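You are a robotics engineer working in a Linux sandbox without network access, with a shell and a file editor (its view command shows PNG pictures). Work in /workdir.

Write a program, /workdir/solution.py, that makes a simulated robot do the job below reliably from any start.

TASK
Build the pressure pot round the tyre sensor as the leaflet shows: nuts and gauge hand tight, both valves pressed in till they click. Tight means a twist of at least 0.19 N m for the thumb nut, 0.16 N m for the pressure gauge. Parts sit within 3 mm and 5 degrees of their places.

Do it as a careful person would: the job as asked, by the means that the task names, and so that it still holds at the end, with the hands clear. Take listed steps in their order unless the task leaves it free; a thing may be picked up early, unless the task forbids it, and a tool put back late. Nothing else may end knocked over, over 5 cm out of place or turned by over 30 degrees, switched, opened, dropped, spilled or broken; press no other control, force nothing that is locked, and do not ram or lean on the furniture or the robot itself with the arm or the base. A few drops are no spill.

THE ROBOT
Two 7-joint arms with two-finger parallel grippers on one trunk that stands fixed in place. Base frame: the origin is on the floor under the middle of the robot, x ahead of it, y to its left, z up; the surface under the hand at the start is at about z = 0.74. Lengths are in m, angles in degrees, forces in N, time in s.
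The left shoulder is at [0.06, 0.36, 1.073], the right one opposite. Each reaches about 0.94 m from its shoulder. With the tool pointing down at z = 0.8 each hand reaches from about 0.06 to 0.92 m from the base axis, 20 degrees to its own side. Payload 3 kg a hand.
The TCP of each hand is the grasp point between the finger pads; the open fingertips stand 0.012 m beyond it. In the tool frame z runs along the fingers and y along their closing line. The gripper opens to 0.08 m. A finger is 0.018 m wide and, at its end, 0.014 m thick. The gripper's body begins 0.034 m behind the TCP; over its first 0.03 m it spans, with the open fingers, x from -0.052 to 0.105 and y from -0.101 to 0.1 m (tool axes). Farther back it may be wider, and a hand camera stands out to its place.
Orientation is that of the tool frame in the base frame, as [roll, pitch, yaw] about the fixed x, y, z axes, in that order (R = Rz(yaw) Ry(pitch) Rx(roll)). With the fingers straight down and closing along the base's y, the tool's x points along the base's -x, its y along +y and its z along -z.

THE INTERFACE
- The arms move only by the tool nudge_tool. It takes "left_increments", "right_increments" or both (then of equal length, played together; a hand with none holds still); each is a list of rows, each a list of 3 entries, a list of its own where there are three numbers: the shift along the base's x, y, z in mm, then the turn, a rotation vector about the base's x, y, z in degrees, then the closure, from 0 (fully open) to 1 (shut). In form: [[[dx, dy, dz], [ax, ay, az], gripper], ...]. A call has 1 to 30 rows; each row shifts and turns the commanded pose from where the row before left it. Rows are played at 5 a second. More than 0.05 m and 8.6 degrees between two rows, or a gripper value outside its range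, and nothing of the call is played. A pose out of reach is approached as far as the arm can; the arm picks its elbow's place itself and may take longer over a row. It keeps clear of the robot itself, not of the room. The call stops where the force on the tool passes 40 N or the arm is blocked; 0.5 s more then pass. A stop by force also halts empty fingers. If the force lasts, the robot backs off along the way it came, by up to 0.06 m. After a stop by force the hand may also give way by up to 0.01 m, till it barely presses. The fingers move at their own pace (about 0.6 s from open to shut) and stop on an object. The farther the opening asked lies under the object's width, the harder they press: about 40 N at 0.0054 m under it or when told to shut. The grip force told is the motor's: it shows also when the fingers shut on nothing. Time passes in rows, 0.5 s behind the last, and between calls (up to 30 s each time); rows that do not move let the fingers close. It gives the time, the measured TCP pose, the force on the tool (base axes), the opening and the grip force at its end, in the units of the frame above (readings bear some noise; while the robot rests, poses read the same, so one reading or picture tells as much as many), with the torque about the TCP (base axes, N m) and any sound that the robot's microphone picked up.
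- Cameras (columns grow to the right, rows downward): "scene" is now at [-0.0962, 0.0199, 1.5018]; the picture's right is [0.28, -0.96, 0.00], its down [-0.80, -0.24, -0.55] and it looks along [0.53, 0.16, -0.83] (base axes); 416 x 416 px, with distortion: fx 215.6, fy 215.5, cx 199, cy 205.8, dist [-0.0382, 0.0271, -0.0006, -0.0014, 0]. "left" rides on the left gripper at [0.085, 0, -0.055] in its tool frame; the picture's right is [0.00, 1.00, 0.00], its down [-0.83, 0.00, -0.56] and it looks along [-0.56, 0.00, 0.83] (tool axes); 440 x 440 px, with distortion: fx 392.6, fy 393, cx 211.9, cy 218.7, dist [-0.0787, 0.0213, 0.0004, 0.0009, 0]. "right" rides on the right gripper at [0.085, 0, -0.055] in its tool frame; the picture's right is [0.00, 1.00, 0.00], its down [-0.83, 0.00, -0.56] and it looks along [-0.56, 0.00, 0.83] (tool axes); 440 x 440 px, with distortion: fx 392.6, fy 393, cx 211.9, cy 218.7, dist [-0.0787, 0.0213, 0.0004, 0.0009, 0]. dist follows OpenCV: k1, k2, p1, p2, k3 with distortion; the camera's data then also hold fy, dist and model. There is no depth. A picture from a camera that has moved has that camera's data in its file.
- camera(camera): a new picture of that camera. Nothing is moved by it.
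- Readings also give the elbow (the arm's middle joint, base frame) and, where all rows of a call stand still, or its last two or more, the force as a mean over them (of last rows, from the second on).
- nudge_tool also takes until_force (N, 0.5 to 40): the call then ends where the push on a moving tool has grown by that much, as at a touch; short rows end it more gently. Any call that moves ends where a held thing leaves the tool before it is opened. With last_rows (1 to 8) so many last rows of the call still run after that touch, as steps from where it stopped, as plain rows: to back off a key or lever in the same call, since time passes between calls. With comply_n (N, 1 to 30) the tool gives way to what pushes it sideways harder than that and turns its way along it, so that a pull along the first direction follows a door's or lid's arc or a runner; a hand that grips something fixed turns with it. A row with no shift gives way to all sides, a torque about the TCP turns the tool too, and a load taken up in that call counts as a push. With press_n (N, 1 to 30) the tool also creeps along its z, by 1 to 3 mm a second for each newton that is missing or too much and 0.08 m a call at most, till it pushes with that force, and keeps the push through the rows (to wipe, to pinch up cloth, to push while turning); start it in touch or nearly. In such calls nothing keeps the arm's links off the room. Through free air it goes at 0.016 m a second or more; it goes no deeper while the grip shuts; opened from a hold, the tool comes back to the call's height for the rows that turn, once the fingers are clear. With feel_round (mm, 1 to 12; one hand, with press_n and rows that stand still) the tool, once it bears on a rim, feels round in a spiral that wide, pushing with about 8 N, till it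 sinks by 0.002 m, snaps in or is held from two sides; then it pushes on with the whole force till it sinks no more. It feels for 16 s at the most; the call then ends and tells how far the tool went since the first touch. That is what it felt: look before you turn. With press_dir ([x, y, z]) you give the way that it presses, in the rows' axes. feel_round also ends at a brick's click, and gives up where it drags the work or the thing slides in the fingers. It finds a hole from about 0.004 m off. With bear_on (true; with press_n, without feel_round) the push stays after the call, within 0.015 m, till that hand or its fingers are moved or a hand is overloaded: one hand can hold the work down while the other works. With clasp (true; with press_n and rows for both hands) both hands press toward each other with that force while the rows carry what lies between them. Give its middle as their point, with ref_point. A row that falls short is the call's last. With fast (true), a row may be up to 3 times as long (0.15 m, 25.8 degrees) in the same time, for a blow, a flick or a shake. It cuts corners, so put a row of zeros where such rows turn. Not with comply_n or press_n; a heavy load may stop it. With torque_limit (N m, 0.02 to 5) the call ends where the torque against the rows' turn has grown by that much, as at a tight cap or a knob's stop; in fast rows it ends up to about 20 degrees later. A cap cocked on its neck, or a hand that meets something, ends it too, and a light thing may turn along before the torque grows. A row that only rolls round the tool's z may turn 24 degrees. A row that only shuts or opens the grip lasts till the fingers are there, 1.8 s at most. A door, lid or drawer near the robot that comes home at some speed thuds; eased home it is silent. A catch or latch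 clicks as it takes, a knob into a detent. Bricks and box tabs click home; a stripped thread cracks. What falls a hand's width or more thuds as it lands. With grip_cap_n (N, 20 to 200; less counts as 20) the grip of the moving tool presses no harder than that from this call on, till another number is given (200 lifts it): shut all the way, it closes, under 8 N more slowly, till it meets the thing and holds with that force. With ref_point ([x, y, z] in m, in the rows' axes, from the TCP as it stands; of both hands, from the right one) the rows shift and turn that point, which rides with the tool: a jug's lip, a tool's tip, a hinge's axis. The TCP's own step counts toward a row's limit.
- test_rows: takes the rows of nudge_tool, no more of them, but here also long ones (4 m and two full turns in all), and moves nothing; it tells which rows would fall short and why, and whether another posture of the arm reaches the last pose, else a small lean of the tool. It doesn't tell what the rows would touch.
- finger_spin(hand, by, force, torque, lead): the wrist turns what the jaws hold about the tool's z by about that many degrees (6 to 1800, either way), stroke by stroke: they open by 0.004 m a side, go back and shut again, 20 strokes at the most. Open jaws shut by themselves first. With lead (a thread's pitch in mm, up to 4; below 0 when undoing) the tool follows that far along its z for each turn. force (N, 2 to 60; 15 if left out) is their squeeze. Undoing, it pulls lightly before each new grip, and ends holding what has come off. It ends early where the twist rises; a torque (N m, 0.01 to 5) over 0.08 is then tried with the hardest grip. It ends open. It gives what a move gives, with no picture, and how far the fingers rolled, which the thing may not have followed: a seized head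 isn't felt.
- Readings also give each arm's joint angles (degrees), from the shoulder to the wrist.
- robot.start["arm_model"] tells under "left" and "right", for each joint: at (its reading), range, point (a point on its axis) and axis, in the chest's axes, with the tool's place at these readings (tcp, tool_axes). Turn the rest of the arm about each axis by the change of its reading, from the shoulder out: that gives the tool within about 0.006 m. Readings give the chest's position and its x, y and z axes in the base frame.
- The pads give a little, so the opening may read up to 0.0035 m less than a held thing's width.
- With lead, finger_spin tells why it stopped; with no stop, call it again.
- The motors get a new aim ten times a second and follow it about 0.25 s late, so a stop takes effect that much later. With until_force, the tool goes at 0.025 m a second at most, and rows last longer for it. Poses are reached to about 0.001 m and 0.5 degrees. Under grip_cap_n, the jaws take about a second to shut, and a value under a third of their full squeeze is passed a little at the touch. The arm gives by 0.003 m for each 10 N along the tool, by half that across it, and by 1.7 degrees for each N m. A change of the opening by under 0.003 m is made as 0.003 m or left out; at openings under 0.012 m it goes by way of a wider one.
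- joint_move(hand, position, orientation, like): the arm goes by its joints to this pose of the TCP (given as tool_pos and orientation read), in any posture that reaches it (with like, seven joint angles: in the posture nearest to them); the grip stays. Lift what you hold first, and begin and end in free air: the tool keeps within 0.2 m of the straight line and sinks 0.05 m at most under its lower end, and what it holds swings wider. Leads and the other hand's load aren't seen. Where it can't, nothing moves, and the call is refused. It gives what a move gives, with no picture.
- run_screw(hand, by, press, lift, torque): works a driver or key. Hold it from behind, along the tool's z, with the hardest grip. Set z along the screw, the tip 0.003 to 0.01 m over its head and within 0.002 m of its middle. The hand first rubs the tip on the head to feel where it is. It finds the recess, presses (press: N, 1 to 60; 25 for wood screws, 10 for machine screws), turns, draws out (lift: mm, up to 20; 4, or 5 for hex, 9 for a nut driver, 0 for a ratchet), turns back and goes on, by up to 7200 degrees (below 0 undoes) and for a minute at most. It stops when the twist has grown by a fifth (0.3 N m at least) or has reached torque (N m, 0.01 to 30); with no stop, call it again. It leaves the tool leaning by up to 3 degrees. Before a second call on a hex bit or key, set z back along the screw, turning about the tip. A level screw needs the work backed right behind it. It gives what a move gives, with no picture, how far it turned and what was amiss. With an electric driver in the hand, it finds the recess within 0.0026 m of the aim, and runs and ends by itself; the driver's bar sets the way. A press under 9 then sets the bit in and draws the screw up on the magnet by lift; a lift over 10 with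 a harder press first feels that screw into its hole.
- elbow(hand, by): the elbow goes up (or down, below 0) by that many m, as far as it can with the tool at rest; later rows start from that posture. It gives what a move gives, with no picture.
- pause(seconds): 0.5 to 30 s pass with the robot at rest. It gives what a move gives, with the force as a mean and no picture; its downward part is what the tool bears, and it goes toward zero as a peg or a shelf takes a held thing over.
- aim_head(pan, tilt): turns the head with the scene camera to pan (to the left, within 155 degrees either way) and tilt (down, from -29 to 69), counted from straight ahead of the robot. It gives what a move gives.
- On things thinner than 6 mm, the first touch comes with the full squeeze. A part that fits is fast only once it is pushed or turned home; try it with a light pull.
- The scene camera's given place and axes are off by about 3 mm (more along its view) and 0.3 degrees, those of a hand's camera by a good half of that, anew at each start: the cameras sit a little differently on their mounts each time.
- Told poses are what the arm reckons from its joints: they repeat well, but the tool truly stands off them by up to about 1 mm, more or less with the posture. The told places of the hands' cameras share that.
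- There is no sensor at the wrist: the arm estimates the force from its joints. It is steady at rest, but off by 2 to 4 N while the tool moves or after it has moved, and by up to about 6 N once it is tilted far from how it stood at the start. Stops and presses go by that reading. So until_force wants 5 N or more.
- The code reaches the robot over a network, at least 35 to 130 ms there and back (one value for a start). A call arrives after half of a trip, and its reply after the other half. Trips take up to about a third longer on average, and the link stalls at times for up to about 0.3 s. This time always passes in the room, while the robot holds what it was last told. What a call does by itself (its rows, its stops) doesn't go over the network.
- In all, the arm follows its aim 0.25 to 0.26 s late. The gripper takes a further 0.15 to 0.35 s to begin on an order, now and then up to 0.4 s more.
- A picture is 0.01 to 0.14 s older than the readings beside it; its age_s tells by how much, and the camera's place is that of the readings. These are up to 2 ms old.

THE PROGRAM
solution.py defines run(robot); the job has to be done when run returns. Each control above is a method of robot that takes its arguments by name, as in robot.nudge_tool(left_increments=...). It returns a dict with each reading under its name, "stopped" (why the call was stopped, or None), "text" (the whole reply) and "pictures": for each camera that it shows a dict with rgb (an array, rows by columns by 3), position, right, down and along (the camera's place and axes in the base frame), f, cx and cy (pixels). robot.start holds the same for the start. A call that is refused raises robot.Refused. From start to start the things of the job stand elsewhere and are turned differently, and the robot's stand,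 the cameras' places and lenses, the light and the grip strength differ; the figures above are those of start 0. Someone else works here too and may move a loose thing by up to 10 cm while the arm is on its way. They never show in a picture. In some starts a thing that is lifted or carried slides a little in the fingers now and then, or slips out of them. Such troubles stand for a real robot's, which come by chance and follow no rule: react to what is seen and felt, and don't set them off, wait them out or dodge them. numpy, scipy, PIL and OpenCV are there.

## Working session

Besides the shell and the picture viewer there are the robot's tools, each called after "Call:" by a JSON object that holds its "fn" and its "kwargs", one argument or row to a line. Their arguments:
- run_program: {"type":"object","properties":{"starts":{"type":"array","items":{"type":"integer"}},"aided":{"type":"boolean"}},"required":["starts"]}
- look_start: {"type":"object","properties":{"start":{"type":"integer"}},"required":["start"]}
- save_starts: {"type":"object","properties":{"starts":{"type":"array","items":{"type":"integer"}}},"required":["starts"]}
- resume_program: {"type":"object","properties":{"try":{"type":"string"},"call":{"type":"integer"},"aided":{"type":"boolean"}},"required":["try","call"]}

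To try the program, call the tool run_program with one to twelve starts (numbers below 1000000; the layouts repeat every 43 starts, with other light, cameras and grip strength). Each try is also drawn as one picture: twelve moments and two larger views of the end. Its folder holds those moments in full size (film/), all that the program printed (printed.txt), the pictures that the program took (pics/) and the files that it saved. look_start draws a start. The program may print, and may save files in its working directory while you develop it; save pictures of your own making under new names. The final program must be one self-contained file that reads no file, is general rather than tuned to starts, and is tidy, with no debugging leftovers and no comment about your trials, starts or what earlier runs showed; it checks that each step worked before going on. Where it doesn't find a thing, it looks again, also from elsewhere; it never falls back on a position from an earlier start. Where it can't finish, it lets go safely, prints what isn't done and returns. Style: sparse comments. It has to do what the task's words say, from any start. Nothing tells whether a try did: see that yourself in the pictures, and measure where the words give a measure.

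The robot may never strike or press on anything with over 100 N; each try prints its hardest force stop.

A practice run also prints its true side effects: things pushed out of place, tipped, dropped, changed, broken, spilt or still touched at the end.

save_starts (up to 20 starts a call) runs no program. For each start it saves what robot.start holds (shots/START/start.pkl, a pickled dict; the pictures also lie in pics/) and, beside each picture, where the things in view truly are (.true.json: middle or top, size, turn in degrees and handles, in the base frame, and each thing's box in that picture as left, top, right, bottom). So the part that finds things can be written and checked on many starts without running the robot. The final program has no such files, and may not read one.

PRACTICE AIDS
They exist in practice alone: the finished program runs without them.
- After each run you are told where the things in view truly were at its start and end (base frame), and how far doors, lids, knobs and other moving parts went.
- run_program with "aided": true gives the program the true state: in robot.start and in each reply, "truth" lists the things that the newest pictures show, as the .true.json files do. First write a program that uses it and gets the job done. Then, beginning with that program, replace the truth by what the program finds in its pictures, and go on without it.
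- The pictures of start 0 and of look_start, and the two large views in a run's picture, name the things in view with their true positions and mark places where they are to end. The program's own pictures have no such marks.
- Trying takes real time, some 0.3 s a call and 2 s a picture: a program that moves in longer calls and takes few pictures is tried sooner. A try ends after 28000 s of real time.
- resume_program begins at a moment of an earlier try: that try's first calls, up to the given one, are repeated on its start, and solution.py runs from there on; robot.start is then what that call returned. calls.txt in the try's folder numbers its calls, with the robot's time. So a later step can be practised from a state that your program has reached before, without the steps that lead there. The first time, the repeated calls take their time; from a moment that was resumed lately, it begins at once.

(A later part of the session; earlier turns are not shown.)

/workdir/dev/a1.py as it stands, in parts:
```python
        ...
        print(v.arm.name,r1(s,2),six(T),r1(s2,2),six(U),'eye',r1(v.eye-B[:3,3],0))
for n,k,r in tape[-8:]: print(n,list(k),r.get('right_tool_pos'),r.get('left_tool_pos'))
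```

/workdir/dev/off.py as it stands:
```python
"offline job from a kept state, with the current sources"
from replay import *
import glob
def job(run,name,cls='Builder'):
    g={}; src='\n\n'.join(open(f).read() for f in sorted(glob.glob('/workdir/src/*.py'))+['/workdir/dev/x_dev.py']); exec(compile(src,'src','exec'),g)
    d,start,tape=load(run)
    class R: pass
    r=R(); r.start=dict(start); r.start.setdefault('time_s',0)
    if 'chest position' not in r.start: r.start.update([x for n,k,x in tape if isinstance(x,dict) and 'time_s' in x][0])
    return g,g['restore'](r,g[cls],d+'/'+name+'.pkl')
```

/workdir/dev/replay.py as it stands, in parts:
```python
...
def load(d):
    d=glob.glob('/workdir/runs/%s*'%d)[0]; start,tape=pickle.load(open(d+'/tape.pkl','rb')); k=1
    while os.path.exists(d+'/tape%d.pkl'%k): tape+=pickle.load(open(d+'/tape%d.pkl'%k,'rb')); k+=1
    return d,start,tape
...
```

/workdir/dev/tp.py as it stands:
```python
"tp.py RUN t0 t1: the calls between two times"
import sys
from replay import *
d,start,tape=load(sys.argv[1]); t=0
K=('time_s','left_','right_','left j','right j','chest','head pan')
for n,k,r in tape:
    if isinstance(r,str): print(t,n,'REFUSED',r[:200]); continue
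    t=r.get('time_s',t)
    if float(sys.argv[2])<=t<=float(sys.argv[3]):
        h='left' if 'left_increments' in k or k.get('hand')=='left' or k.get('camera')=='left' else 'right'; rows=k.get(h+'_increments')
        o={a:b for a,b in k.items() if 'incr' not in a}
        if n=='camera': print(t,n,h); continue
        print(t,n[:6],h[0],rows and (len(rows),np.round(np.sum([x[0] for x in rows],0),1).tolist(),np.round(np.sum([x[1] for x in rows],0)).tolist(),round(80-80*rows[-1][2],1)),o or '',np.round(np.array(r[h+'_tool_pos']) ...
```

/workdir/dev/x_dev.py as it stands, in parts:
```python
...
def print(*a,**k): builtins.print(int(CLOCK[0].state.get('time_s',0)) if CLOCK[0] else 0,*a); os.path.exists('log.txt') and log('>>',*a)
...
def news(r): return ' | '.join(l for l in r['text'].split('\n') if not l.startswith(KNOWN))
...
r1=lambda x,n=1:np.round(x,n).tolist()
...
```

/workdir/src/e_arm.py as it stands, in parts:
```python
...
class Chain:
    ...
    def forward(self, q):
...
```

```bash
cd /workdir/runs; ls 037_start3 | head -50 | tr '\n' ' '; cut -c1-200 037_start3/log.txt | head -120
```

```text
00_116.jpg 00_156.jpg 00_158.jpg 00_181.jpg 00_lean.jpg 01_747.jpg 01_748.jpg 01_759.jpg 01_lean.jpg 02_816.jpg 02_818.jpg 02_in.jpg calls.txt film film.png k00_step.pkl k01_step.pkl k02_step.pkl k03_end.pkl log.txt pics printed.txt solution.py tape.pkl   26 leaflet 1.0 [847.5, 154.3, 740.0, -0.0, 0.0, -6.1] [843.5, 160.3, 0.0, 0.0, 0.0, -6.7]
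  45 measure base 0.87 0.77 [606.0, 189.3, 749.5, 0.1, -0.1, 175.1]
  45 versus TRUE d=[-9.0, 1.3, -28.5] tilt 0/0 yaw 85.0 z 0.804
  45 STEP 0 safety valve
  57 measure safety valve 0.88 0.68 [580.0, -276.3, 746.2, 72.2, -41.3, 4.6]
  57 versus TRUE d=[-0.4, -0.7, -0.6] tilt 84/83 yaw 157.0 z 0.749
  57 restage inf inf [580.0, -276.3, 746.2, 82.3, 50.5, -92.8]
  91 measure safety valve 0.89 0.71 [580.3, -275.9, 745.2, 70.1, -44.6, 9.2]
  91 versus TRUE d=[-0.0, -0.4, -1.5] tilt 84/82 yaw 157.0 z 0.749
  97 confirm 0.94 0.7 0.75
 106 fetched right 5.7 open 18.5 [6.3, 0.0, 34.1, -0.0, -123.0, -0.0]
 114 jump [22.0, -15.0, -12.0, 146.0, 67.0, 60.0, 58.0] [23.0, -15.0, -12.0, 146.0, 67.0, 60.0, 59.0] [-0.2, 0.1, -0.1, -0.0, 0.1, -0.0] 
 116 grip 0.91 [-0.3, -0.1, 0.5, -0.0, -0.3, -0.0] 18.5
 116 holder [0.0, 0.0, 0.0, 0.0, 0.0, 0.0]
 121 lower False [0.0, -0.4, 0.7] [-0.7, -0.4, 1.9]
 137 measure safety valve 0.92 0.78 [533.9, -151.3, 752.6, -2.4, 2.5, -90.4]
 137 versus TRUE d=[-0.1, -0.4, -1.9] tilt 0/3 yaw 27.0 z 0.773
 142 confirm 0.89 0.0 0.68
 151 fetched left 2.4 open 18.5 [0.0, 0.0, 34.0, 0.0, 180.0, 0.0]
 156 grip 0.41 [-1.6, 0.2, -0.4, 0.3, -3.1, 0.0] 18.5
 156 base 0.67 [-0.4, 0.0, 1.1, -0.1, 0.0, 0.1]
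 158 grip 0.44 [-0.9, 0.1, 0.7, -0.1, -0.3, -0.0] 18.5
 158 base 0.67 [0.2, 0.2, -0.5, -0.1, -0.1, 0.0]
 163 lower True [0.5, 0.1, 7.6] [-1.6, 0.5, 1.3]
 181 feel the left tool went since the first touch: [-0.0006, -0.0006, -0.0061]
 181 grip 0.28 [-0.9, 0.2, -1.0, -0.7, 2.0, -0.1] 18.2
 181 depth 1.7
 184 short [3.6, -2.9, 4.1, 0.1, 0.4, 0.5] None
 188 base 0.65 [0.4, -0.2, 0.0, 0.1, -0.0, -0.1]
 188 lean 0.64 [-2.2, -1.2, 0.0] [0.1, -0.1, 5.1, 2.0, -3.3, 0.0]
 196 touch [-1.8, -0.9, 6.4] [-1.4, 0.9, -0.2]
 202 heard snap
 202 push 3 17.5 6 [-0.3, 0.1, 0.8] [-3.3, 0.4, 1.1]
 205 STEP 1 filler valve
 212 measure filler valve 0.87 0.64 [450.8, -185.3, 758.7, -87.9, 17.6, -0.9]
 212 versus TRUE d=[0.7, -0.2, -1.2] tilt 90/89 yaw -10.0 z 0.76
 212 restage 12.2 12.0 [450.8, -185.3, 758.7, -60.2, 74.2, 60.6]
 244 confirm 0.86 0.8 0.66
 256 grip 0.73 [1.0, 0.5, -0.5, 0.5, 0.3, -0.5] 47.0
 267 measure filler valve 0.87 0.67 [465.2, -9.2, 758.5, 45.7, 78.0, 0.1]
 267 versus TRUE d=[0.6, -0.1, -1.6] tilt 90/90 yaw -119.0 z 0.76
 267 restage inf 12.0 [465.2, -9.2, 758.5, 23.8, 88.1, -23.7]
 298 confirm 0.88 1.0 0.66
 308 grip 0.71 [1.0, 0.2, 0.0, -1.5, 0.2, 0.2] 47.0
 319 measure filler valve 0.87 0.61 [466.0, -8.8, 759.5, 51.8, 75.4, 5.6]
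 319 versus TRUE d=[1.3, 1.1, -1.1] tilt 90/91 yaw -119.0 z 0.76
 319 restage inf 12.1 [466.0, -8.8, 759.5, 24.6, 89.0, -24.0]
 350 confirm 0.86 1.0 0.64
 360 grip 0.71 [0.0, 0.2, -0.5, -1.3, -0.0, 0.2] 47.0
 372 measure filler valve 0.88 0.68 [464.8, -10.7, 757.8, 55.0, 71.8, 12.7]
 372 versus TRUE d=[0.4, -0.3, -2.3] tilt 90/90 yaw -118.0 z 0.76
 372 restage inf 12.1 [464.8, -10.7, 757.8, 23.1, 88.0, -23.0]
 403 confirm 0.87 1.0 0.66
 413 grip 0.74 [1.0, 0.4, -0.6, 0.0, 0.3, -0.0] 47.0
 425 measure filler valve 0.87 0.68 [465.3, -10.5, 758.3, 45.5, 78.0, 0.3]
 425 versus TRUE d=[0.7, -0.4, -1.8] tilt 90/90 yaw -118.0 z 0.76
 425 restage inf 12.0 [465.3, -10.5, 758.3, 23.7, 88.0, -23.5]
 456 confirm 0.88 0.0 0.65
 464 grip 0.7 [1.0, 0.1, -1.7, -1.9, 0.3, 0.5] 47.0
 476 measure filler valve 0.88 0.67 [465.5, -10.0, 758.3, 36.2, 83.0, -9.4]
 476 versus TRUE d=[1.1, 0.3, -1.9] tilt 90/90 yaw -118.0 z 0.76
 476 restage inf 12.0 [465.5, -10.0, 758.3, 23.3, 88.3, -23.1]
 507 confirm 0.88 0.0 0.65
 518 grip 0.73 [1.0, 0.4, -1.2, -0.2, 0.5, -0.2] 47.0
 529 measure filler valve 0.87 0.67 [465.4, -10.5, 758.7, 55.5, 71.7, 12.0]
 529 versus TRUE d=[0.9, -0.4, -1.5] tilt 90/90 yaw -118.0 z 0.76
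 529 restage inf 12.0 [465.4, -10.5, 758.7, 23.7, 88.2, -23.5]
 560 confirm 0.88 1.0 0.63
 570 grip 0.74 [1.1, 0.3, -1.2, -0.3, 0.4, -0.2] 47.0
 582 measure filler valve 0.88 0.67 [465.9, -11.2, 757.6, 42.6, 79.9, -3.2]
 582 versus TRUE d=[0.3, -0.0, -2.6] tilt 90/90 yaw -118.0 z 0.76
 582 restage inf 12.6 [465.9, -11.2, 757.6, 23.7, 88.3, -23.5]
 613 confirm 0.89 1.9 0.64
 623 grip 0.72 [1.2, 0.2, -2.1, -0.6, 0.6, 0.2] 47.0
 630 >> filler valve: the filler valve could not be picked up
 630 TROUBLE fetch < fetch_for < bring < stand_valve < put_valve
 637 base 0.81 [-0.3, -0.1, -0.6, -0.0, 0.1, 0.0]
 643 measure filler valve 0.88 0.66 [465.1, -10.4, 757.9, 42.6, 79.9, -3.2]
 643 versus TRUE d=[0.6, -0.2, -2.3] tilt 90/90 yaw -118.0 z 0.76
 643 restage inf 12.3 [465.1, -10.4, 757.9, 23.7, 88.2, -23.5]
 674 confirm 0.88 0.0 0.66
 684 grip 0.72 [1.1, 0.3, -1.8, -0.3, 0.5, 0.0] 47.0
 696 measure filler valve 0.87 0.66 [465.4, -10.4, 759.1, 35.6, 83.5, -10.9]
 696 versus TRUE d=[0.8, -0.3, -1.1] tilt 90/90 yaw -118.0 z 0.76
 696 restage 11.7 12.0 [465.4, -10.4, 759.1, 23.7, 88.3, -23.5]
 729 confirm 0.87 0.8 0.7
 738 fetched left 11.7 open 16.8 [7.0, 0.0, 26.2, -0.0, -111.0, -0.0]
 745 jump [20.0, 34.0, 18.0, 87.0, -80.0, 85.0, -61.0] [19.0, 34.0, 20.0, 87.0, -81.0, 86.0, -61.0] [-0.4, 0.3, 0.1, 0.1, -0.1, -0.0] stops so far: 1, the hardest at 40 N
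 747 grip 0.6 [-0.3, -0.0, -0.1, -0.0, 0.0, -0.1] 16.8
 747 base 0.78 [0.4, 1.2, -0.4, 0.0, 0.0, -0.1]
 748 grip 0.61 [0.0, -0.0, 0.0, 0.0, 0.1, 0.0] 16.8
 748 base 0.79 [-0.4, -1.1, 0.8, 0.0, 0.0, 0.0]
 753 lower True [-0.3, -0.4, 10.2] [-0.7, 4.4, 2.4]
 759 feel the left tool went since the first touch: [-0.0005, -0.0001, -0.0037] | stops so far: 1, the hardest at 40 N | stopped in row 1 (left hand): it sank and bears again, or is held from two side
 759 grip 0.59 [0.0, 0.0, -0.0, 0.0, 0.2, 0.1] 16.8
 759 depth 6.3
 770 jump [7.0, 11.0, 16.0, 107.0, -3.0, 63.0, 25.0] [9.0, 11.0, 15.0, 107.0, -3.0, 63.0, 25.0] [0.3, -0.1, -0.3, -0.0, -0.2, -0.0] stops so far: 1, the hardest at 40 N
 772 base 0.66 [-0.3, 0.9, 1.2, 0.1, 0.0, -0.2]
 772 lean 0.55 [-1.2, 0.1, 0.0] [-0.1, 0.2, 5.6, 1.4, 0.8, 0.0]
 780 touch [-1.1, 0.3, 5.1] [-1.3, -0.2, -0.4]
 786 heard snap
 786 push 3 18.3 6 [-0.9, 0.2, -0.2] [-1.8, 2.0, 14.8]
 789 STEP 2 sensor
 796 measure sensor 0.76 0.7 [475.5, 355.1, 750.6, 0.5, 0.5, 13.5]
 796 versus TRUE d=[-17.4, -4.0, -1.0] tilt 0/0 yaw -77.0 z 0.764
 801 confirm 0.65 0.0 0.75
 810 fetched left 4.7 open 66.0 [7.5, 0.0, 19.0, 180.0, -0.0, 0.0]
 816 grip 0.47 [-0.5, -0.1, -0.9, -0.6, -0.7, 0.3] 66.0
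 816 base 0.57 [-0.2, 0.5, -0.7, -0.0, 0.1, 0.2]
 818 grip 0.44 [-0.2, -0.1, 0.0, 0.3, 1.1, -0.1] 66.0
 818 base 0.5 [-0.2, -0.8, -1.7, -0.0, 0.0, -0.1]
 824 lower True [0.0, -0.7, 4.6] [-2.1, -0.6, -0.3]
 830 feel the left tool went since the first touch: [-0.0013, -0.0005, 0.0001] | stops so far: 1, the hardest at 40 N | stopped in row 1 (left hand): it sank and bears again, or is held from two sides
 831 lower False [1.2, 0.0, 1.4] [0.0, -0.7, -1.5]
 841 base 0.5 [0.5, -0.9, 1.4, 0.1, -0.2, -0.1]
 841 inspect 0.58 [0.6, 0.5, 0.4, -1.3, 0.2, 1.4] TRUE d=[18.6, -0.6, -1.1] tilt 0/1 yaw 85.0 z 0.79
 846 >> The pot is built.
```

```bash
cd /workdir/runs; cut -c1-200 037_start31/log.txt | head -80
```

```text
  24 leaflet 1.0 [720.7, 77.5, 740.0, -0.0, 0.0, 1.3] [714.7, 79.5, 0.0, 0.0, 0.0, -2.5]
  43 measure base 0.85 0.72 [417.2, 60.2, 750.4, -0.4, -0.1, -93.2]
  43 versus TRUE d=[-2.7, -9.7, -27.7] tilt 0/0 yaw 177.0 z 0.804
  43 STEP 0 safety valve
  52 measure safety valve 0.87 0.62 [544.1, -256.8, 756.8, 22.0, -79.8, -1.6]
  52 versus TRUE d=[0.2, -0.4, -0.8] tilt 84/82 yaw -41.0 z 0.76
  52 restage inf 9.8 [544.1, -256.8, 756.8, 111.5, 14.1, -126.5]
  73 confirm 0.87 0.8 0.5
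  86 jump [19.0, -27.0, 25.0, 145.0, 13.0, 60.0, -24.0] [18.0, -27.0, 26.0, 145.0, 14.0, 60.0, -25.0] [0.2, 0.1, 0.3, -0.1, 0.1, 0.1] 
  88 grip 0.56 [-0.4, 0.1, 0.9, -0.0, -1.8, -0.3] 5.6
 109 measure safety valve 0.86 0.64 [399.3, -69.9, 756.6, 75.6, -40.1, -4.9]
 109 versus TRUE d=[0.8, 0.2, -2.0] tilt 84/85 yaw 4.0 z 0.76
 117 confirm 0.9 1.1 0.62
 126 fetched right 5.8 open 18.4 [7.3, 0.0, 31.8, -0.0, -104.0, -0.0]
 132 jump [-50.0, -42.0, 117.0, 105.0, -38.0, 77.0, -64.0] [-51.0, -41.0, 118.0, 105.0, -39.0, 78.0, -62.0] [0.1, -0.3, -0.1, -0.1, 0.1, -0.2] 
 134 grip 0.68 [-0.7, -0.0, -0.6, -0.2, 0.7, -0.8] 18.4
 134 base 0.72 [-1.1, 2.4, 0.5, 0.2, 0.2, 0.1]
 135 grip 0.64 [0.0, 0.0, -0.0, -0.1, -0.0, -0.4] 18.4
 135 base 0.73 [0.1, -0.0, 0.1, 0.1, 0.1, 0.0]
 139 lower True [-0.1, 0.1, 8.4] [2.5, -4.1, 2.2]
 156 feel right hand out of reach, approached as far as the arm can: row 1 (row 1: the arm would meet the robot's body; short by 0.0 m and 0.0 degrees) | the right tool went since the first touch: [0.
 156 grip 0.65 [1.1, -0.1, 0.4, -0.0, 22.4, -0.0] 18.4
 156 depth 9.3
 162 feel right hand out of reach, approached as far as the arm can: row 1 (row 1: the arm would meet the robot's body; short by 0.0 m and 0.0 degrees) | the right tool went since the first touch: [-0
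 162 grip 0.65 [0.3, 0.1, -0.1, 0.1, -0.2, 0.1] 18.4
 162 depth 9.5
 162 >> safety valve: the safety valve does not go into its socket
 162 TROUBLE stand_valve < put_valve < see_through
 170 base 0.72 [0.2, 1.1, -1.6, 0.2, -0.2, -0.2]
 174 jump [-44.0, -28.0, 115.0, 110.0, -28.0, 74.0, -64.0] [-43.0, -29.0, 114.0, 110.0, -26.0, 74.0, -65.0] [-0.1, 0.3, -0.3, 0.2, 0.2, 0.1] 
 176 grip 0.67 [-0.2, 0.0, 0.1, 0.0, 0.0, 0.0] 18.4
 176 base 0.81 [-0.4, -0.6, 1.1, -0.0, 0.0, 0.1]
 177 grip 0.67 [0.0, 0.0, -0.0, 0.0, 0.1, 0.0] 18.4
 177 base 0.8 [-0.2, -0.3, 0.3, 0.0, 0.0, 0.0]
 181 lower False [0.9, 0.0, 3.8] [0.0, -2.2, 0.6]
 190 feel the right tool went since the first touch: [-0.0071, 0.0018, -0.0094] | stopped in row 1 (right hand): it sank and bears again, or is held from two sides; the commanded pose is now the measu
 190 grip 0.41 [0.3, -0.1, 0.3, -0.0, -0.5, -0.1] 18.2
 190 depth -7.0
 202 jump [19.0, 4.0, 46.0, 117.0, -3.0, 60.0, -24.0] [21.0, 4.0, 43.0, 117.0, -3.0, 61.0, -24.0] [-0.3, 0.4, 0.2, -0.2, -0.2, -0.0] 
 204 base 0.64 [0.8, -0.1, -0.3, -0.1, -0.2, -0.1]
 204 lean 0.1 [-0.4, -1.0, 0.0] [0.1, 0.1, 5.4, -1.6, -0.5, -0.0]
 204 >> safety valve: the safety valve does not stand in its socket
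 204 TROUBLE press_home < see_through
 210 base 0.77 [0.2, 0.6, -0.6, 0.0, -0.1, 0.0]
 215 measure safety valve 0.45 0.19 [342.0, 129.2, 768.2, -3.1, -120.4, -3.7]
 227 measure safety valve 0.74 0.58 [332.8, 126.2, 746.3, -29.1, -78.7, 2.9]
 227 versus TRUE d=[0.3, 0.1, -0.8] tilt 84/83 yaw 59.0 z 0.749
 227 restage 9.8 9.3 [332.8, 126.2, 746.3, -110.5, 18.0, 122.9]
 256 confirm 0.78 1.8 0.57
 271 grip 0.59 [-0.8, -0.0, -0.2, 0.0, 0.8, 0.2] 18.4
 293 measure safety valve 0.88 0.7 [378.5, -69.2, 756.0, 86.1, -47.4, 96.0]
 293 versus TRUE d=[0.3, 0.1, -1.9] tilt 84/83 yaw -160.0 z 0.76
 300 confirm 0.91 0.0 0.71
 309 fetched right 4.5 open 18.4 [7.3, 0.0, 31.8, -0.0, -104.0, -0.0]
 315 jump [-51.0, -42.0, 117.0, 105.0, -38.0, 77.0, -63.0] [-52.0, -41.0, 119.0, 105.0, -40.0, 78.0, -62.0] [-0.2, -0.5, 0.0, -0.1, 0.0, -0.1] 
 317 grip 0.68 [-1.1, -0.1, -1.4, -0.1, -0.2, -0.4] 18.4
 317 base 0.73 [-0.6, -0.3, 0.9, 0.1, 0.2, 0.0]
 318 grip 0.69 [0.0, 0.0, -0.1, -0.0, 0.1, -0.1] 18.4
 318 base 0.74 [-0.2, -0.3, -0.1, 0.0, 0.1, -0.0]
 324 lower False [-0.1, 0.0, 10.2] [2.1, -4.5, 1.7]
 342 feel right hand out of reach, approached as far as the arm can: row 1 (row 1: the arm would meet the robot's body; short by 0.0 m and 0.0 degrees) | the right tool went since the first touch: [0.
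 342 grip 0.67 [2.2, -0.1, -0.4, -0.0, 22.4, -0.0] 18.2
 342 depth 8.8
 359 feel right hand out of reach, approached as far as the arm can: row 1 (row 1: the arm would meet the robot's body; short by 0.0 m and 0.0 degrees) | the right tool went since the first touch: [-0
 359 grip 0.71 [-2.7, 0.2, 3.2, 0.0, -4.1, 0.1] 18.2
 359 depth 2.6
 363 short [-2.1, 3.3, 9.6, -0.3, -0.1, -0.7] None
 364 short [-2.3, 2.6, 9.2, -0.2, -0.1, -0.7] None
 364 short [-2.3, 2.7, 9.2, -0.2, -0.1, -0.7] None
 364 >> safety valve: the right hand did not get there: None
 364 TROUBLE follow < line < release < let_go < stand_valve
 371 base 0.76 [0.1, 1.1, -1.5, 0.1, -0.1, -0.1]
 380 measure safety valve 0.18 0.37 [375.0, 140.7, 773.8, -19.4, -3.9, 151.9]
 463 >> safety valve: the safety valve is nowhere to be seen
 463 TROUBLE find_again < measure < fetch < fetch_for < bring
 472 base 0.7 [0.7, -3.3, 0.8, -0.3, -0.0, 0.0]
 483 measure safety valve 0.35 0.49 [372.7, 139.9, 773.6, -13.7, -1.1, 152.1]
 501 elbow 32.4 [0.0, -46.0, -14.0, 157.0, -10.0, 69.0, -6.0] [-7.0, -45.0, -7.0, 157.0, -5.0, 68.0, -10.0] [-0.1, -0.5, -0.2, 0.2, 0.2, 0.2]
 561 >> safety valve: the safety valve is nowhere to be seen
 561 TROUBLE find_again < measure < fetch < fetch_for < bring
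```

```bash
cd /workdir/dev; cat > /tmp/t2.py <<'EOF'
import sys; sys.path.insert(0,'/workdir/dev')
from off import *
g,j=job('037_start31','k00_step'); globals().update(g)
d,start,tape=load('037_start31')
for n,k,r in tape:
    if isinstance(r,dict) and 'body' in r.get('text',''):
        q=np.array(r['right_joint angles']); P=j.arms[0].chain.forward(q[None])[2][0]
        print(r['time_s'],n,r1(q,0),'elbow',r1(P[3],0),r['right_elbow'],'wrist',r1(P[4],0),r1(P[5],0),'tool',r['right_tool_pos'],r['right_orientation'],news(r)[:150])
print(r1(j.arms[0].chain.points,0),j.arms[0].chain.low,j.arms[0].chain.high)
EOF
OFFLINE=1 python3 /tmp/t2.py; grep -l "robot's body" ../runs/*/printed.txt ../runs/*/calls.txt | head; python3 tp.py 037_start3 728 746 | cut -c1-260
```

```text
0 REPLAY OFF right [-210.8, 119.6, -21.6, 0.0, 0.0, -0.0]
0 REPLAY OFF left [-312.6, 103.5, -101.0, 1.3, 5.0, 30.0]
0 156.6 nudge_tool [-88.0, -53.0, 162.0, 96.0, -55.0, 79.0, -34.0] elbow [74.0, -59.0, 1199.0] [0.074, -0.0593, 1.1987] wrist [184.0, 199.0, 924.0] [184.0, 199.0, 924.0] tool [0.367, 0.1458, 0.8041] [-173.5, -75.8, -38.5] right hand out of reach, approached as far as the arm can: row 1 (row 1: the arm would meet the robot's body; short by 0.0 m and 0.0 degrees) | the ri
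0 162.9 nudge_tool [-89.0, -52.0, 163.0, 98.0, -57.0, 79.0, -32.0] elbow [77.0, -61.0, 1204.0] [0.0772, -0.0611, 1.2041] wrist [184.0, 194.0, 925.0] [184.0, 194.0, 925.0] tool [0.3661, 0.1423, 0.804] [-170.8, -75.6, -40.4] right hand out of reach, approached as far as the arm can: row 1 (row 1: the arm would meet the robot's body; short by 0.0 m and 0.0 degrees) | the ri
0 342.5 nudge_tool [-88.0, -52.0, 163.0, 99.0, -59.0, 77.0, -33.0] elbow [75.0, -62.0, 1206.0] [0.075, -0.0619, 1.2062] wrist [182.0, 189.0, 923.0] [182.0, 189.0, 923.0] tool [0.3663, 0.145, 0.8028] [-177.4, -76.3, -30.9] right hand out of reach, approached as far as the arm can: row 1 (row 1: the arm would meet the robot's body; short by 0.0 m and 0.0 degrees) | the ri
0 359.6 nudge_tool [-77.0, -55.0, 151.0, 102.0, -53.0, 70.0, -32.0] elbow [33.0, -59.0, 1196.0] [0.0329, -0.0592, 1.196] wrist [172.0, 178.0, 916.0] [172.0, 178.0, 916.0] tool [0.3624, 0.143, 0.8009] [-163.1, -76.6, -43.4] right hand out of reach, approached as far as the arm can: row 1 (row 1: the arm would meet the robot's body; short by 0.0 m and 0.0 degrees) | the ri
0 363.2 nudge_tool [-76.0, -55.0, 150.0, 102.0, -51.0, 70.0, -33.0] elbow [26.0, -59.0, 1194.0] [0.0262, -0.0591, 1.195] wrist [167.0, 178.0, 915.0] [167.0, 178.0, 915.0] tool [0.3567, 0.1423, 0.7996] [-166.4, -76.7, -40.3] right hand out of reach, approached as far as the arm can: row 2 (row 2: the arm would meet the robot's body; short by 0.005 m and 0.0 degrees)
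0 364.0 nudge_tool [-76.0, -55.0, 150.0, 102.0, -51.0, 70.0, -33.0] elbow [25.0, -59.0, 1194.0] [0.0261, -0.059, 1.194] wrist [167.0, 179.0, 915.0] [167.0, 179.0, 915.0] tool [0.3566, 0.1431, 0.7996] [-166.3, -76.7, -40.3] right hand out of reach, approached as far as the arm can: row 1 (row 1: the arm would meet the robot's body; short by 0.003 m and 0.0 degrees)
0 364.7 nudge_tool [-76.0, -55.0, 150.0, 102.0, -51.0, 70.0, -33.0] elbow [25.0, -59.0, 1194.0] [0.0261, -0.059, 1.194] wrist [167.0, 179.0, 915.0] [167.0, 179.0, 915.0] tool [0.3566, 0.143, 0.7995] [-166.3, -76.7, -40.3] right hand out of reach, approached as far as the arm can: row 1 (row 1: the arm would meet the robot's body; short by 0.005 m and 0.0 degrees)
0 [[60.0, -360.0, 1073.0], [60.0, -360.0, 1073.0], [20.0, -361.0, 1386.0], [101.0, -354.0, 1397.0], [483.0, -327.0, 1309.0], [483.0, -327.0, 1309.0], [571.0, -320.0, 1202.0]] [-164.  -99. -164.    6. -164.  -33. -209.] [164.  99. 164. 174. 164. 179. 119.]
129.0 joint_move REFUSED it found no way there; nothing moved
312.0 joint_move REFUSED it found no way there; nothing moved
```

View /workdir/runs/037_start31/film.png

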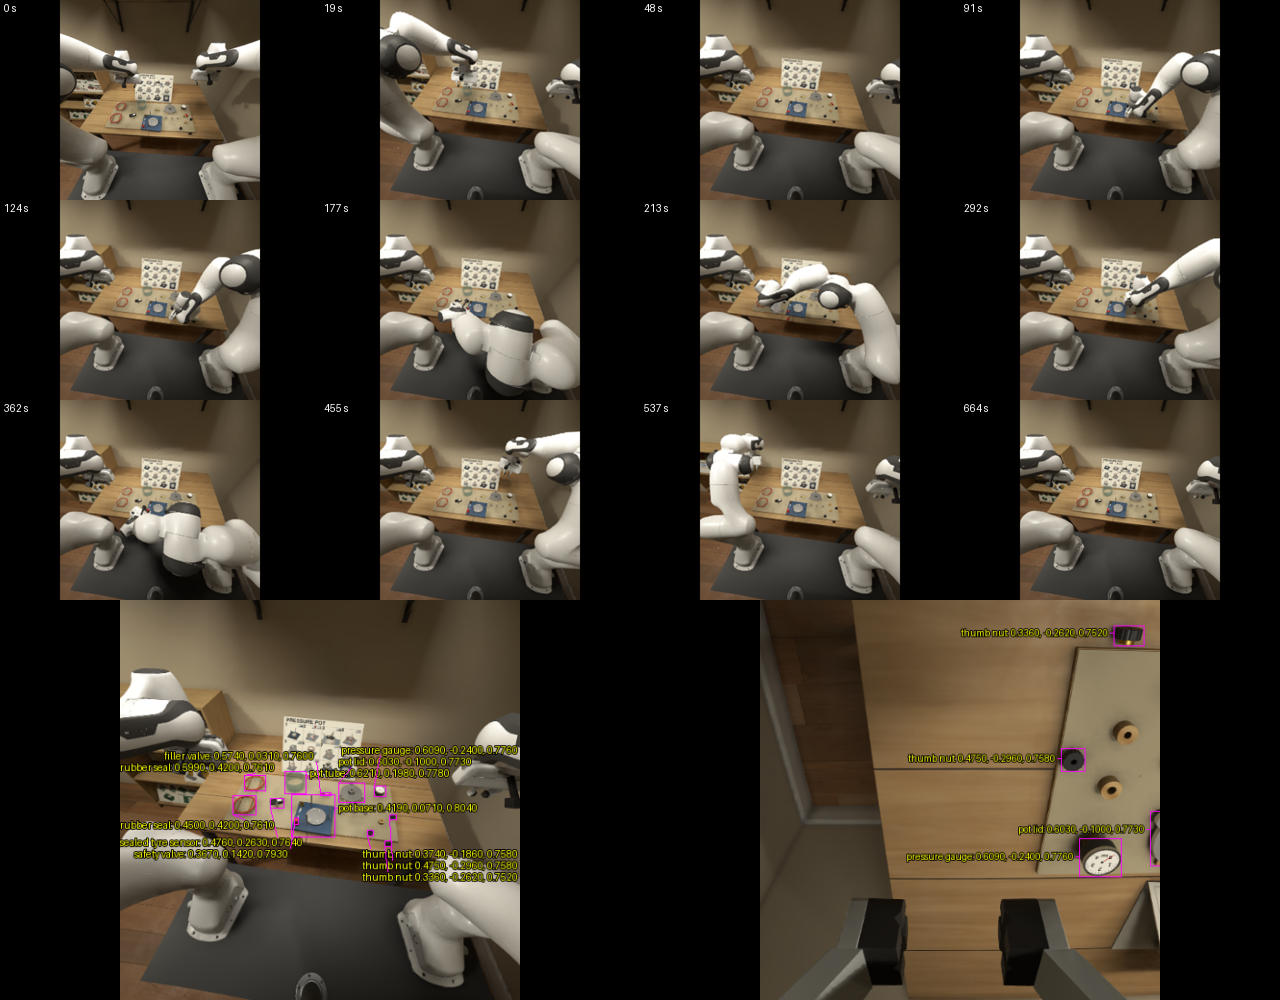

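```bash
cd /workdir/dev; cat replay.py tp.py | head -40; cat > /tmp/t3.py <<'EOF'
import sys; sys.path.insert(0,'/workdir/dev')
from off import *
g,j=job('037_start31','k00_step'); globals().update(g)
rows=[]
for d in sorted(glob.glob('/workdir/runs/0[23]*_start*')):
    run=d.split('/')[-1]
    try: dd,start,tape=load(run)
    except Exception as e: continue
    last=None
    for n,k,r in tape:
        if isinstance(r,str) and n=='joint_move':
            a=[a for a in j.arms if a.name==k['hand']][0]; P=a.chain.forward(np.array([k['like']]))[2][0]
            print('REF',run,last,a.name,r1(k['like'],0),'elbow',r1(P[3],0),'wrist',r1(P[4],0),r[:60])
        if isinstance(r,dict) and 'time_s' in r:
            last=r['time_s']
            for a in j.arms:
                if n=='nudge_tool' and a.name+'_increments' in k or k.get('hand')==a.name:
                    q=np.array(r[a.name+'_joint angles']); P=a.chain.forward(q[None])[2][0]
                    rows.append((run,last,a.name,r1(q,0),r1(P[3],0),r1(P[4],0),np.hypot(P[4][0]-60,P[4][1]-360*a.side),np.hypot(P[4][0]-60,P[4][1]+360*a.side),np.hypot(P[4][0],P[4][1]),P[3][1]*a.side,'body' in r['text'],'out of reach' in r['text']))
for k,name in ((6,'own'),(7,'other'),(8,'axis'),(9,'elbow y')):
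    print(name); seen=set()
    for r in sorted(rows,key=lambda r:r[k]):
        if r[0] not in seen and len(seen)<6: seen.add(r[0]); print('  ',round(r[k]),r[:6],r[10:])
print([(r[0],r[1]) for r in rows if r[10]])
EOF
OFFLINE=1 python3 /tmp/t3.py 2>&1 | cut -c1-220
```

```text
"replay a recorded run offline"
import pickle,sys,os,glob,numpy as np
class End(BaseException): pass
def load(d):
    d=glob.glob('/workdir/runs/%s*'%d)[0]; start,tape=pickle.load(open(d+'/tape.pkl','rb')); k=1
    while os.path.exists(d+'/tape%d.pkl'%k): tape+=pickle.load(open(d+'/tape%d.pkl'%k,'rb')); k+=1
    return d,start,tape
class Replay:
    offline=1
    class Refused(Exception): pass
    def __init__(s,d,stop): s.d,s.start,s.tape=load(d); s.k=0; s.stop=stop
    def __getattr__(s,name):
        def f(**k):
            if s.k>=len(s.tape) or s.tape[s.k][2].__class__ is dict and s.tape[s.k][2].get('time_s',0)>s.stop: raise End('tape ended')
            n,a,r=s.tape[s.k]; s.k+=1
            if n!=name: raise End(f'diverged at {s.k}: {name} vs {n}')
            if isinstance(r,str): raise s.Refused(r)
            return r
        return f
def replay(d,own=True,patch=None,stop=1e9):
    "returns (globals, frames' locals at the point where it ended)"
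    R=Replay(d,stop); g={}; f=R.d+'/solution.py' if own else '/workdir/solution.py'; exec(compile(open(f).read(),f,'exec'),g)
    if patch: patch(g)
    os.makedirs('/tmp/replay',exist_ok=True); os.chdir('/tmp/replay'); L={}
    try: g['run'](R)
    except BaseException as e:
        tb=e.__traceback__; print('ended:',repr(e),'at call',R.k)
        while tb: L[tb.tb_frame.f_code.co_name]=tb.tb_frame.f_locals; tb=tb.tb_next
    return g,L
"tp.py RUN t0 t1: the calls between two times"
import sys
from replay import *
d,start,tape=load(sys.argv[1]); t=0
K=('time_s','left_','right_','left j','right j','chest','head pan')
for n,k,r in tape:
    if isinstance(r,str): print(t,n,'REFUSED',r[:200]); continue
    t=r.get('time_s',t)
    if float(sys.argv[2])<=t<=float(sys.argv[3]):
        h='left' if 'left_increments' in k or k.get('hand')=='left' or k.get('camera')=='left' else 'right'; rows=k.get(h+'_increments')
        o={a:b for a,b in k.items() if 'incr' not in a}
0 REPLAY OFF right [-210.8, 119.6, -21.6, 0.0, 0.0, -0.0]
0 REPLAY OFF left [-312.6, 103.5, -101.0, 1.3, 5.0, 30.0]
0 REF 034_start88 330.8 right [52.0, 30.0, 23.0, 94.0, -84.0, 81.0, -59.0] elbow [172.0, -162.0, 1307.0] wrist [258.0, 198.0, 1175.0] it found no way there; nothing moved
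0 REF 035_start95 150.9 left [23.0, 18.0, 39.0, 111.0, -51.0, 114.0, -33.0] elbow [183.0, 251.0, 1355.0] wrist [334.0, -79.0, 1204.0] it found no way there; nothing moved
0 REF 037_start3 129.0 right [-43.0, -41.0, 116.0, 107.0, -35.0, 82.0, -62.0] elbow [-62.0, -146.0, 1287.0] wrist [99.0, 185.0, 1151.0] it found no way there; nothing moved
0 REF 037_start3 312.0 right [-43.0, -41.0, 116.0, 107.0, -36.0, 82.0, -62.0] elbow [-61.0, -144.0, 1287.0] wrist [102.0, 186.0, 1150.0] it found no way there; nothing moved
0 REF 037_start31 129.0 right [-43.0, -41.0, 116.0, 107.0, -35.0, 82.0, -62.0] elbow [-62.0, -146.0, 1287.0] wrist [99.0, 185.0, 1151.0] it found no way there; nothing moved
0 REF 037_start31 312.0 right [-43.0, -41.0, 116.0, 107.0, -36.0, 82.0, -62.0] elbow [-61.0, -144.0, 1287.0] wrist [102.0, 186.0, 1150.0] it found no way there; nothing moved
0 own
0    166 ('032_start48', 782.4, 'right', [-8.0, -59.0, -8.0, 164.0, -7.0, 75.0, -11.0], [-170.0, -338.0, 1304.0], [213.0, -423.0, 1287.0]) (False, False)
0    167 ('035_start95', 123.4, 'right', [-8.0, -59.0, -9.0, 164.0, -8.0, 76.0, -11.0], [-169.0, -339.0, 1305.0], [214.0, -424.0, 1287.0]) (False, False)
0    220 ('034_start91', 463.4, 'left', [-15.0, -45.0, 0.0, 157.0, 0.0, 68.0, -15.0], [-101.0, 317.0, 1354.0], [273.0, 417.0, 1286.0]) (False, False)
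0    220 ('035_start91', 1236.4, 'left', [-20.0, -46.0, 4.0, 157.0, 3.0, 68.0, -18.0], [-96.0, 297.0, 1353.0], [274.0, 412.0, 1287.0]) (False, False)
0    221 ('035_start1', 1769.4, 'right', [-20.0, -45.0, 4.0, 157.0, 3.0, 68.0, -18.0], [-95.0, -299.0, 1354.0], [274.0, -413.0, 1285.0]) (False, False)
0    221 ('033_start52', 427.8, 'left', [-25.0, -46.0, 10.0, 157.0, 7.0, 68.0, -22.0], [-89.0, 275.0, 1351.0], [276.0, 405.0, 1287.0]) (False, False)
0 other
0    199 ('037_start3', 324.9, 'right', [-81.0, -55.0, 154.0, 96.0, -48.0, 77.0, -38.0], [47.0, -56.0, 1192.0], [180.0, 201.0, 926.0]) (False, False)
0    199 ('037_start31', 324.9, 'right', [-81.0, -55.0, 154.0, 96.0, -48.0, 77.0, -38.0], [47.0, -56.0, 1192.0], [180.0, 201.0, 926.0]) (False, False)
0    257 ('035_start95', 206.2, 'left', [50.0, 59.0, 31.0, 72.0, -63.0, 76.0, -51.0], [226.0, 97.0, 1173.0], [296.0, -259.0, 1024.0]) (False, False)
0    269 ('034_start88', 352.3, 'right', [61.0, 56.0, 10.0, 83.0, -89.0, 74.0, -43.0], [197.0, -85.0, 1183.0], [289.0, 218.0, 951.0]) (False, False)
0    277 ('035_start91', 1206.8, 'left', [21.0, 12.0, 58.0, 116.0, -57.0, 64.0, -71.0], [137.0, 255.0, 1372.0], [184.0, -112.0, 1238.0]) (False, False)
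0    342 ('034_start91', 248.7, 'right', [-68.0, -54.0, 130.0, 118.0, -57.0, 37.0, -38.0], [12.0, -70.0, 1216.0], [264.0, 85.0, 957.0]) (False, False)
0 axis
0    208 ('037_start3', 174.6, 'right', [-44.0, -28.0, 115.0, 110.0, -28.0, 74.0, -64.0], [-18.0, -183.0, 1336.0], [139.0, 156.0, 1212.0]) (False, False)
0    208 ('037_start31', 174.6, 'right', [-44.0, -28.0, 115.0, 110.0, -28.0, 74.0, -64.0], [-18.0, -183.0, 1336.0], [139.0, 156.0, 1212.0]) (False, False)
0    215 ('035_start91', 1206.8, 'left', [21.0, 12.0, 58.0, 116.0, -57.0, 64.0, -71.0], [137.0, 255.0, 1372.0], [184.0, -112.0, 1238.0]) (False, False)
0    226 ('032_start48', 82.0, 'right', [-10.0, -25.0, 69.0, 146.0, -77.0, 51.0, -47.0], [-29.0, -266.0, 1373.0], [222.0, -43.0, 1168.0]) (False, False)
0    251 ('034_start91', 107.8, 'right', [-58.0, -59.0, 122.0, 133.0, -66.0, 32.0, -22.0], [-37.0, -73.0, 1196.0], [251.0, 6.0, 940.0]) (False, False)
0    282 ('035_start95', 302.9, 'right', [39.0, 26.0, 39.0, 105.0, -86.0, 87.0, -55.0], [178.0, -197.0, 1330.0], [230.0, 163.0, 1182.0]) (False, False)
0 elbow y
0    43 ('034_start87', 193.7, 'right', [-82.0, -68.0, 124.0, 102.0, -77.0, 18.0, -28.0], [85.0, -43.0, 1147.0], [395.0, 85.0, 944.0]) (False, False)
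0    55 ('037_start3', 139.1, 'right', [-71.0, -59.0, 143.0, 98.0, -38.0, 70.0, -42.0], [10.0, -55.0, 1177.0], [177.0, 194.0, 923.0]) (False, False)
0    55 ('037_start31', 139.1, 'right', [-71.0, -59.0, 143.0, 98.0, -38.0, 70.0, -42.0], [10.0, -55.0, 1177.0], [177.0, 194.0, 923.0]) (False, False)
0    56 ('035_start91', 99.5, 'right', [-62.0, -66.0, 120.0, 130.0, -74.0, 27.0, -15.0], [-19.0, -56.0, 1164.0], [291.0, -5.0, 928.0]) (False, False)
0    58 ('034_start91', 105.5, 'right', [-63.0, -64.0, 121.0, 130.0, -70.0, 28.0, -20.0], [-12.0, -58.0, 1173.0], [294.0, -3.0, 933.0]) (False, False)
0    67 ('032_start48', 97.8, 'right', [-70.0, -55.0, 127.0, 130.0, -82.0, 36.0, -13.0], [25.0, -67.0, 1212.0], [296.0, -0.0, 935.0]) (False, False)
0 [('037_start3', 156.6), ('037_start3', 162.9), ('037_start3', 342.5), ('037_start3', 359.6), ('037_start3', 363.2), ('037_start3', 364.0), ('037_start3', 364.7), ('037_start31', 156.6), ('037_start31', 162.9), ('037_st
```

```bash
cd /workdir/dev; sed -i "s|d=glob.glob('/workdir/runs/%s\*'%d)\[0\]|d=sorted(glob.glob('/workdir/runs/%s*'%d))[0]|" replay.py; python3 tp.py 037_start3 724 746 | cut -c1-330; grep -n "stop" ../runs/037_start3/calls.txt | head -20
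```

```text
729.2 nudge_ l (12, [11.7, -19.1, -26.0], [-1.0, 21.0, -89.0], 80.0)  [501.9, -32.3, 808.4] F [-0.5, 2.4, -0.2] Tz 0.16 w 79.9 0.2 
729.2 camera left
731.1 nudge_ l (1, [0.0, 0.0, 0.0], [0.0, -0.0, -0.0], 31.6)  [502.5, -32.0, 808.4] F [-1.0, 2.1, 0.5] Tz 0.21 w 31.2 0.0 
731.8 nudge_ l (1, [-3.0, 1.6, -7.3], [-0.0, -0.0, -0.0], 31.6)  [499.6, -30.8, 801.4] F [-1.5, 2.1, -1.3] Tz 0.07 w 31.2 0.0 
734.4 nudge_ l (10, [-11.5, 6.7, -34.5], [-0.0, -0.0, -0.0], 31.6) {'until_force': 9} [488.3, -24.2, 765.3] F [-1.5, 0.9, 0.6] Tz 0.04 w 31.2 0.1 
735.1 nudge_ l (1, [-0.2, 0.4, 0.4], [0.0, 0.0, 0.0], 31.6)  [488.6, -23.9, 765.8] F [-1.1, 1.0, 0.1] Tz 0.03 w 31.2 0.1 
735.9 nudge_ l (1, [-0.5, 0.2, 0.1], [-0.0, 0.0, 0.0], 31.6)  [487.5, -23.0, 766.0] F [-1.1, 0.9, -0.4] Tz 0.15 w 31.2 0.1 
737.0 nudge_ l (1, [0.0, 0.0, 0.0], [-0.0, 0.0, 0.0], 0.0) {'grip_cap_n': 200} [487.5, -23.1, 765.8] F [-1.0, 1.0, -0.3] Tz 0.17 w 16.8 36.2 
738.4 nudge_ l (4, [0.0, 0.0, 30.0], [-0.0, -0.0, -0.0], 0.0)  [487.2, -23.2, 796.2] F [-0.3, 1.7, -2.2] Tz 0.15 w 16.8 36.1 
740.9 nudge_ l (9, [0.0, 0.0, 263.6], [-0.0, -0.0, -0.0], 0.0)  [487.2, -22.8, 1060.1] F [-0.8, 1.4, -3.4] Tz 0.05 w 16.8 36.2 
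745.6 joint_ l None {'hand': 'left', 'position': [0.7352415968502061, 0.1220849377011711, 1.06], 'like': [18.953473664474473, 34.16021809864091, 19.79989871978104, 87.1827723267204, -81.05551491826436, 85.75335891763999, -60.602253446156084], 'orientation': [-179.41456483415598, -69.17618360209475, 54.62931398237944]} [735.5, 12
```

```bash
cd /workdir/dev; python3 tp.py 037_start3 0 746 | grep -n -B3 -A1 -m1 "stops so far" | cut -c1-420; grep -n "stop" ../runs/037_start3/printed.txt; head -3 ../runs/037_start3/calls.txt
```

```text
1 2.6 s nudge_tool
2 4.4 s nudge_tool
3 5.5 s aim_head
```

```bash
cd /workdir/dev; python3 - <<'EOF'
from replay import *
d,s,t=load('037_start3')
for i,(n,k,r) in enumerate(t):
    if isinstance(r,dict) and 'stops so far' in r['text']:
        for n,k,r in t[i-3:i+2]:
            print(n,r.get('time_s'),{a:(b if 'incr' not in a else np.round(np.sum([x[0] for x in b],0),1)) for a,b in k.items()},r.get('left_tool_pos'),r.get('right_tool_pos'),r.get('left_force'),r.get('right_force'),r['stopped'],r['text'][-200:].replace('\n','|'))
        break
EOF
```

```text
nudge_tool 199.0 {'left_increments': array([ 1.1,  0.7, -2.5])} [0.6883, 0.2372, 0.8236] [0.3603, -0.4398, 1.0802] [-3.5, 2.6, 11.3] [-2.1, 2.5, 0.0] None allow a turn about the tool's z of: [250.0, -140.0]|chest position: [-0.0003, -0.0001, 1.0731]|chest axes: [[1.0, 0.0, 0.0003], [0.0, 1.0, 0.0001], [-0.0003, -0.0001, 1.0]]|head pan, tilt: [8.0, 50.1]
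nudge_tool 200.1 {'left_increments': array([ 0. ,  0.1, -2.5])} [0.6886, 0.2374, 0.8231] [0.3602, -0.4398, 1.0802] [-4.6, 2.3, 14.2] [-2.0, 2.4, 0.0] None allow a turn about the tool's z of: [250.0, -140.0]|chest position: [-0.0004, -0.0001, 1.0731]|chest axes: [[1.0, 0.0, 0.0004], [0.0, 1.0, 0.0001], [-0.0004, -0.0001, 1.0]]|head pan, tilt: [8.0, 50.1]
nudge_tool 201.3 {'left_increments': array([-0.2, -0.1, -2.5])} [0.6884, 0.2372, 0.8227] [0.3602, -0.4398, 1.0802] [-4.6, 2.7, 15.7] [-2.0, 2.5, -0.1] None allow a turn about the tool's z of: [250.0, -140.0]|chest position: [-0.0004, -0.0001, 1.0731]|chest axes: [[1.0, 0.0, 0.0004], [0.0, 1.0, 0.0001], [-0.0004, -0.0001, 1.0]]|head pan, tilt: [8.0, 50.1]
nudge_tool 202.6 {'left_increments': array([-0. ,  0.1, -2.5])} [0.688, 0.2374, 0.8184] [0.3606, -0.4397, 1.0801] [-3.3, 0.4, 1.1] [-1.5, 0.9, -0.9] stopped in row 3 (left hand): the force on the tool passed its limit at 40 N (the readings are from after the stop); the commanded pose is now the measured one nap|stops so far: 1, the hardest at 40 N|stopped in row 3 (left hand): the force on the tool passed its limit at 40 N (the readings are from after the stop); the commanded pose is now the measured one
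nudge_tool 203.9 {'left_increments': array([ 0.3, -0.1, 29.2])} [0.6882, 0.2373, 0.8472] [0.3606, -0.4397, 1.0801] [-1.1, 0.4, -1.7] [-1.6, 0.7, -0.4] None ut the tool's z of: [250.0, -140.0]|chest position: [0.0, -0.0, 1.0731]|chest axes: [[1.0, 0.0, 0.0], [0.0, 1.0, 0.0], [0.0, 0.0, 1.0]]|head pan, tilt: [8.0, 50.1]|stops so far: 1, the hardest at 40 N
```

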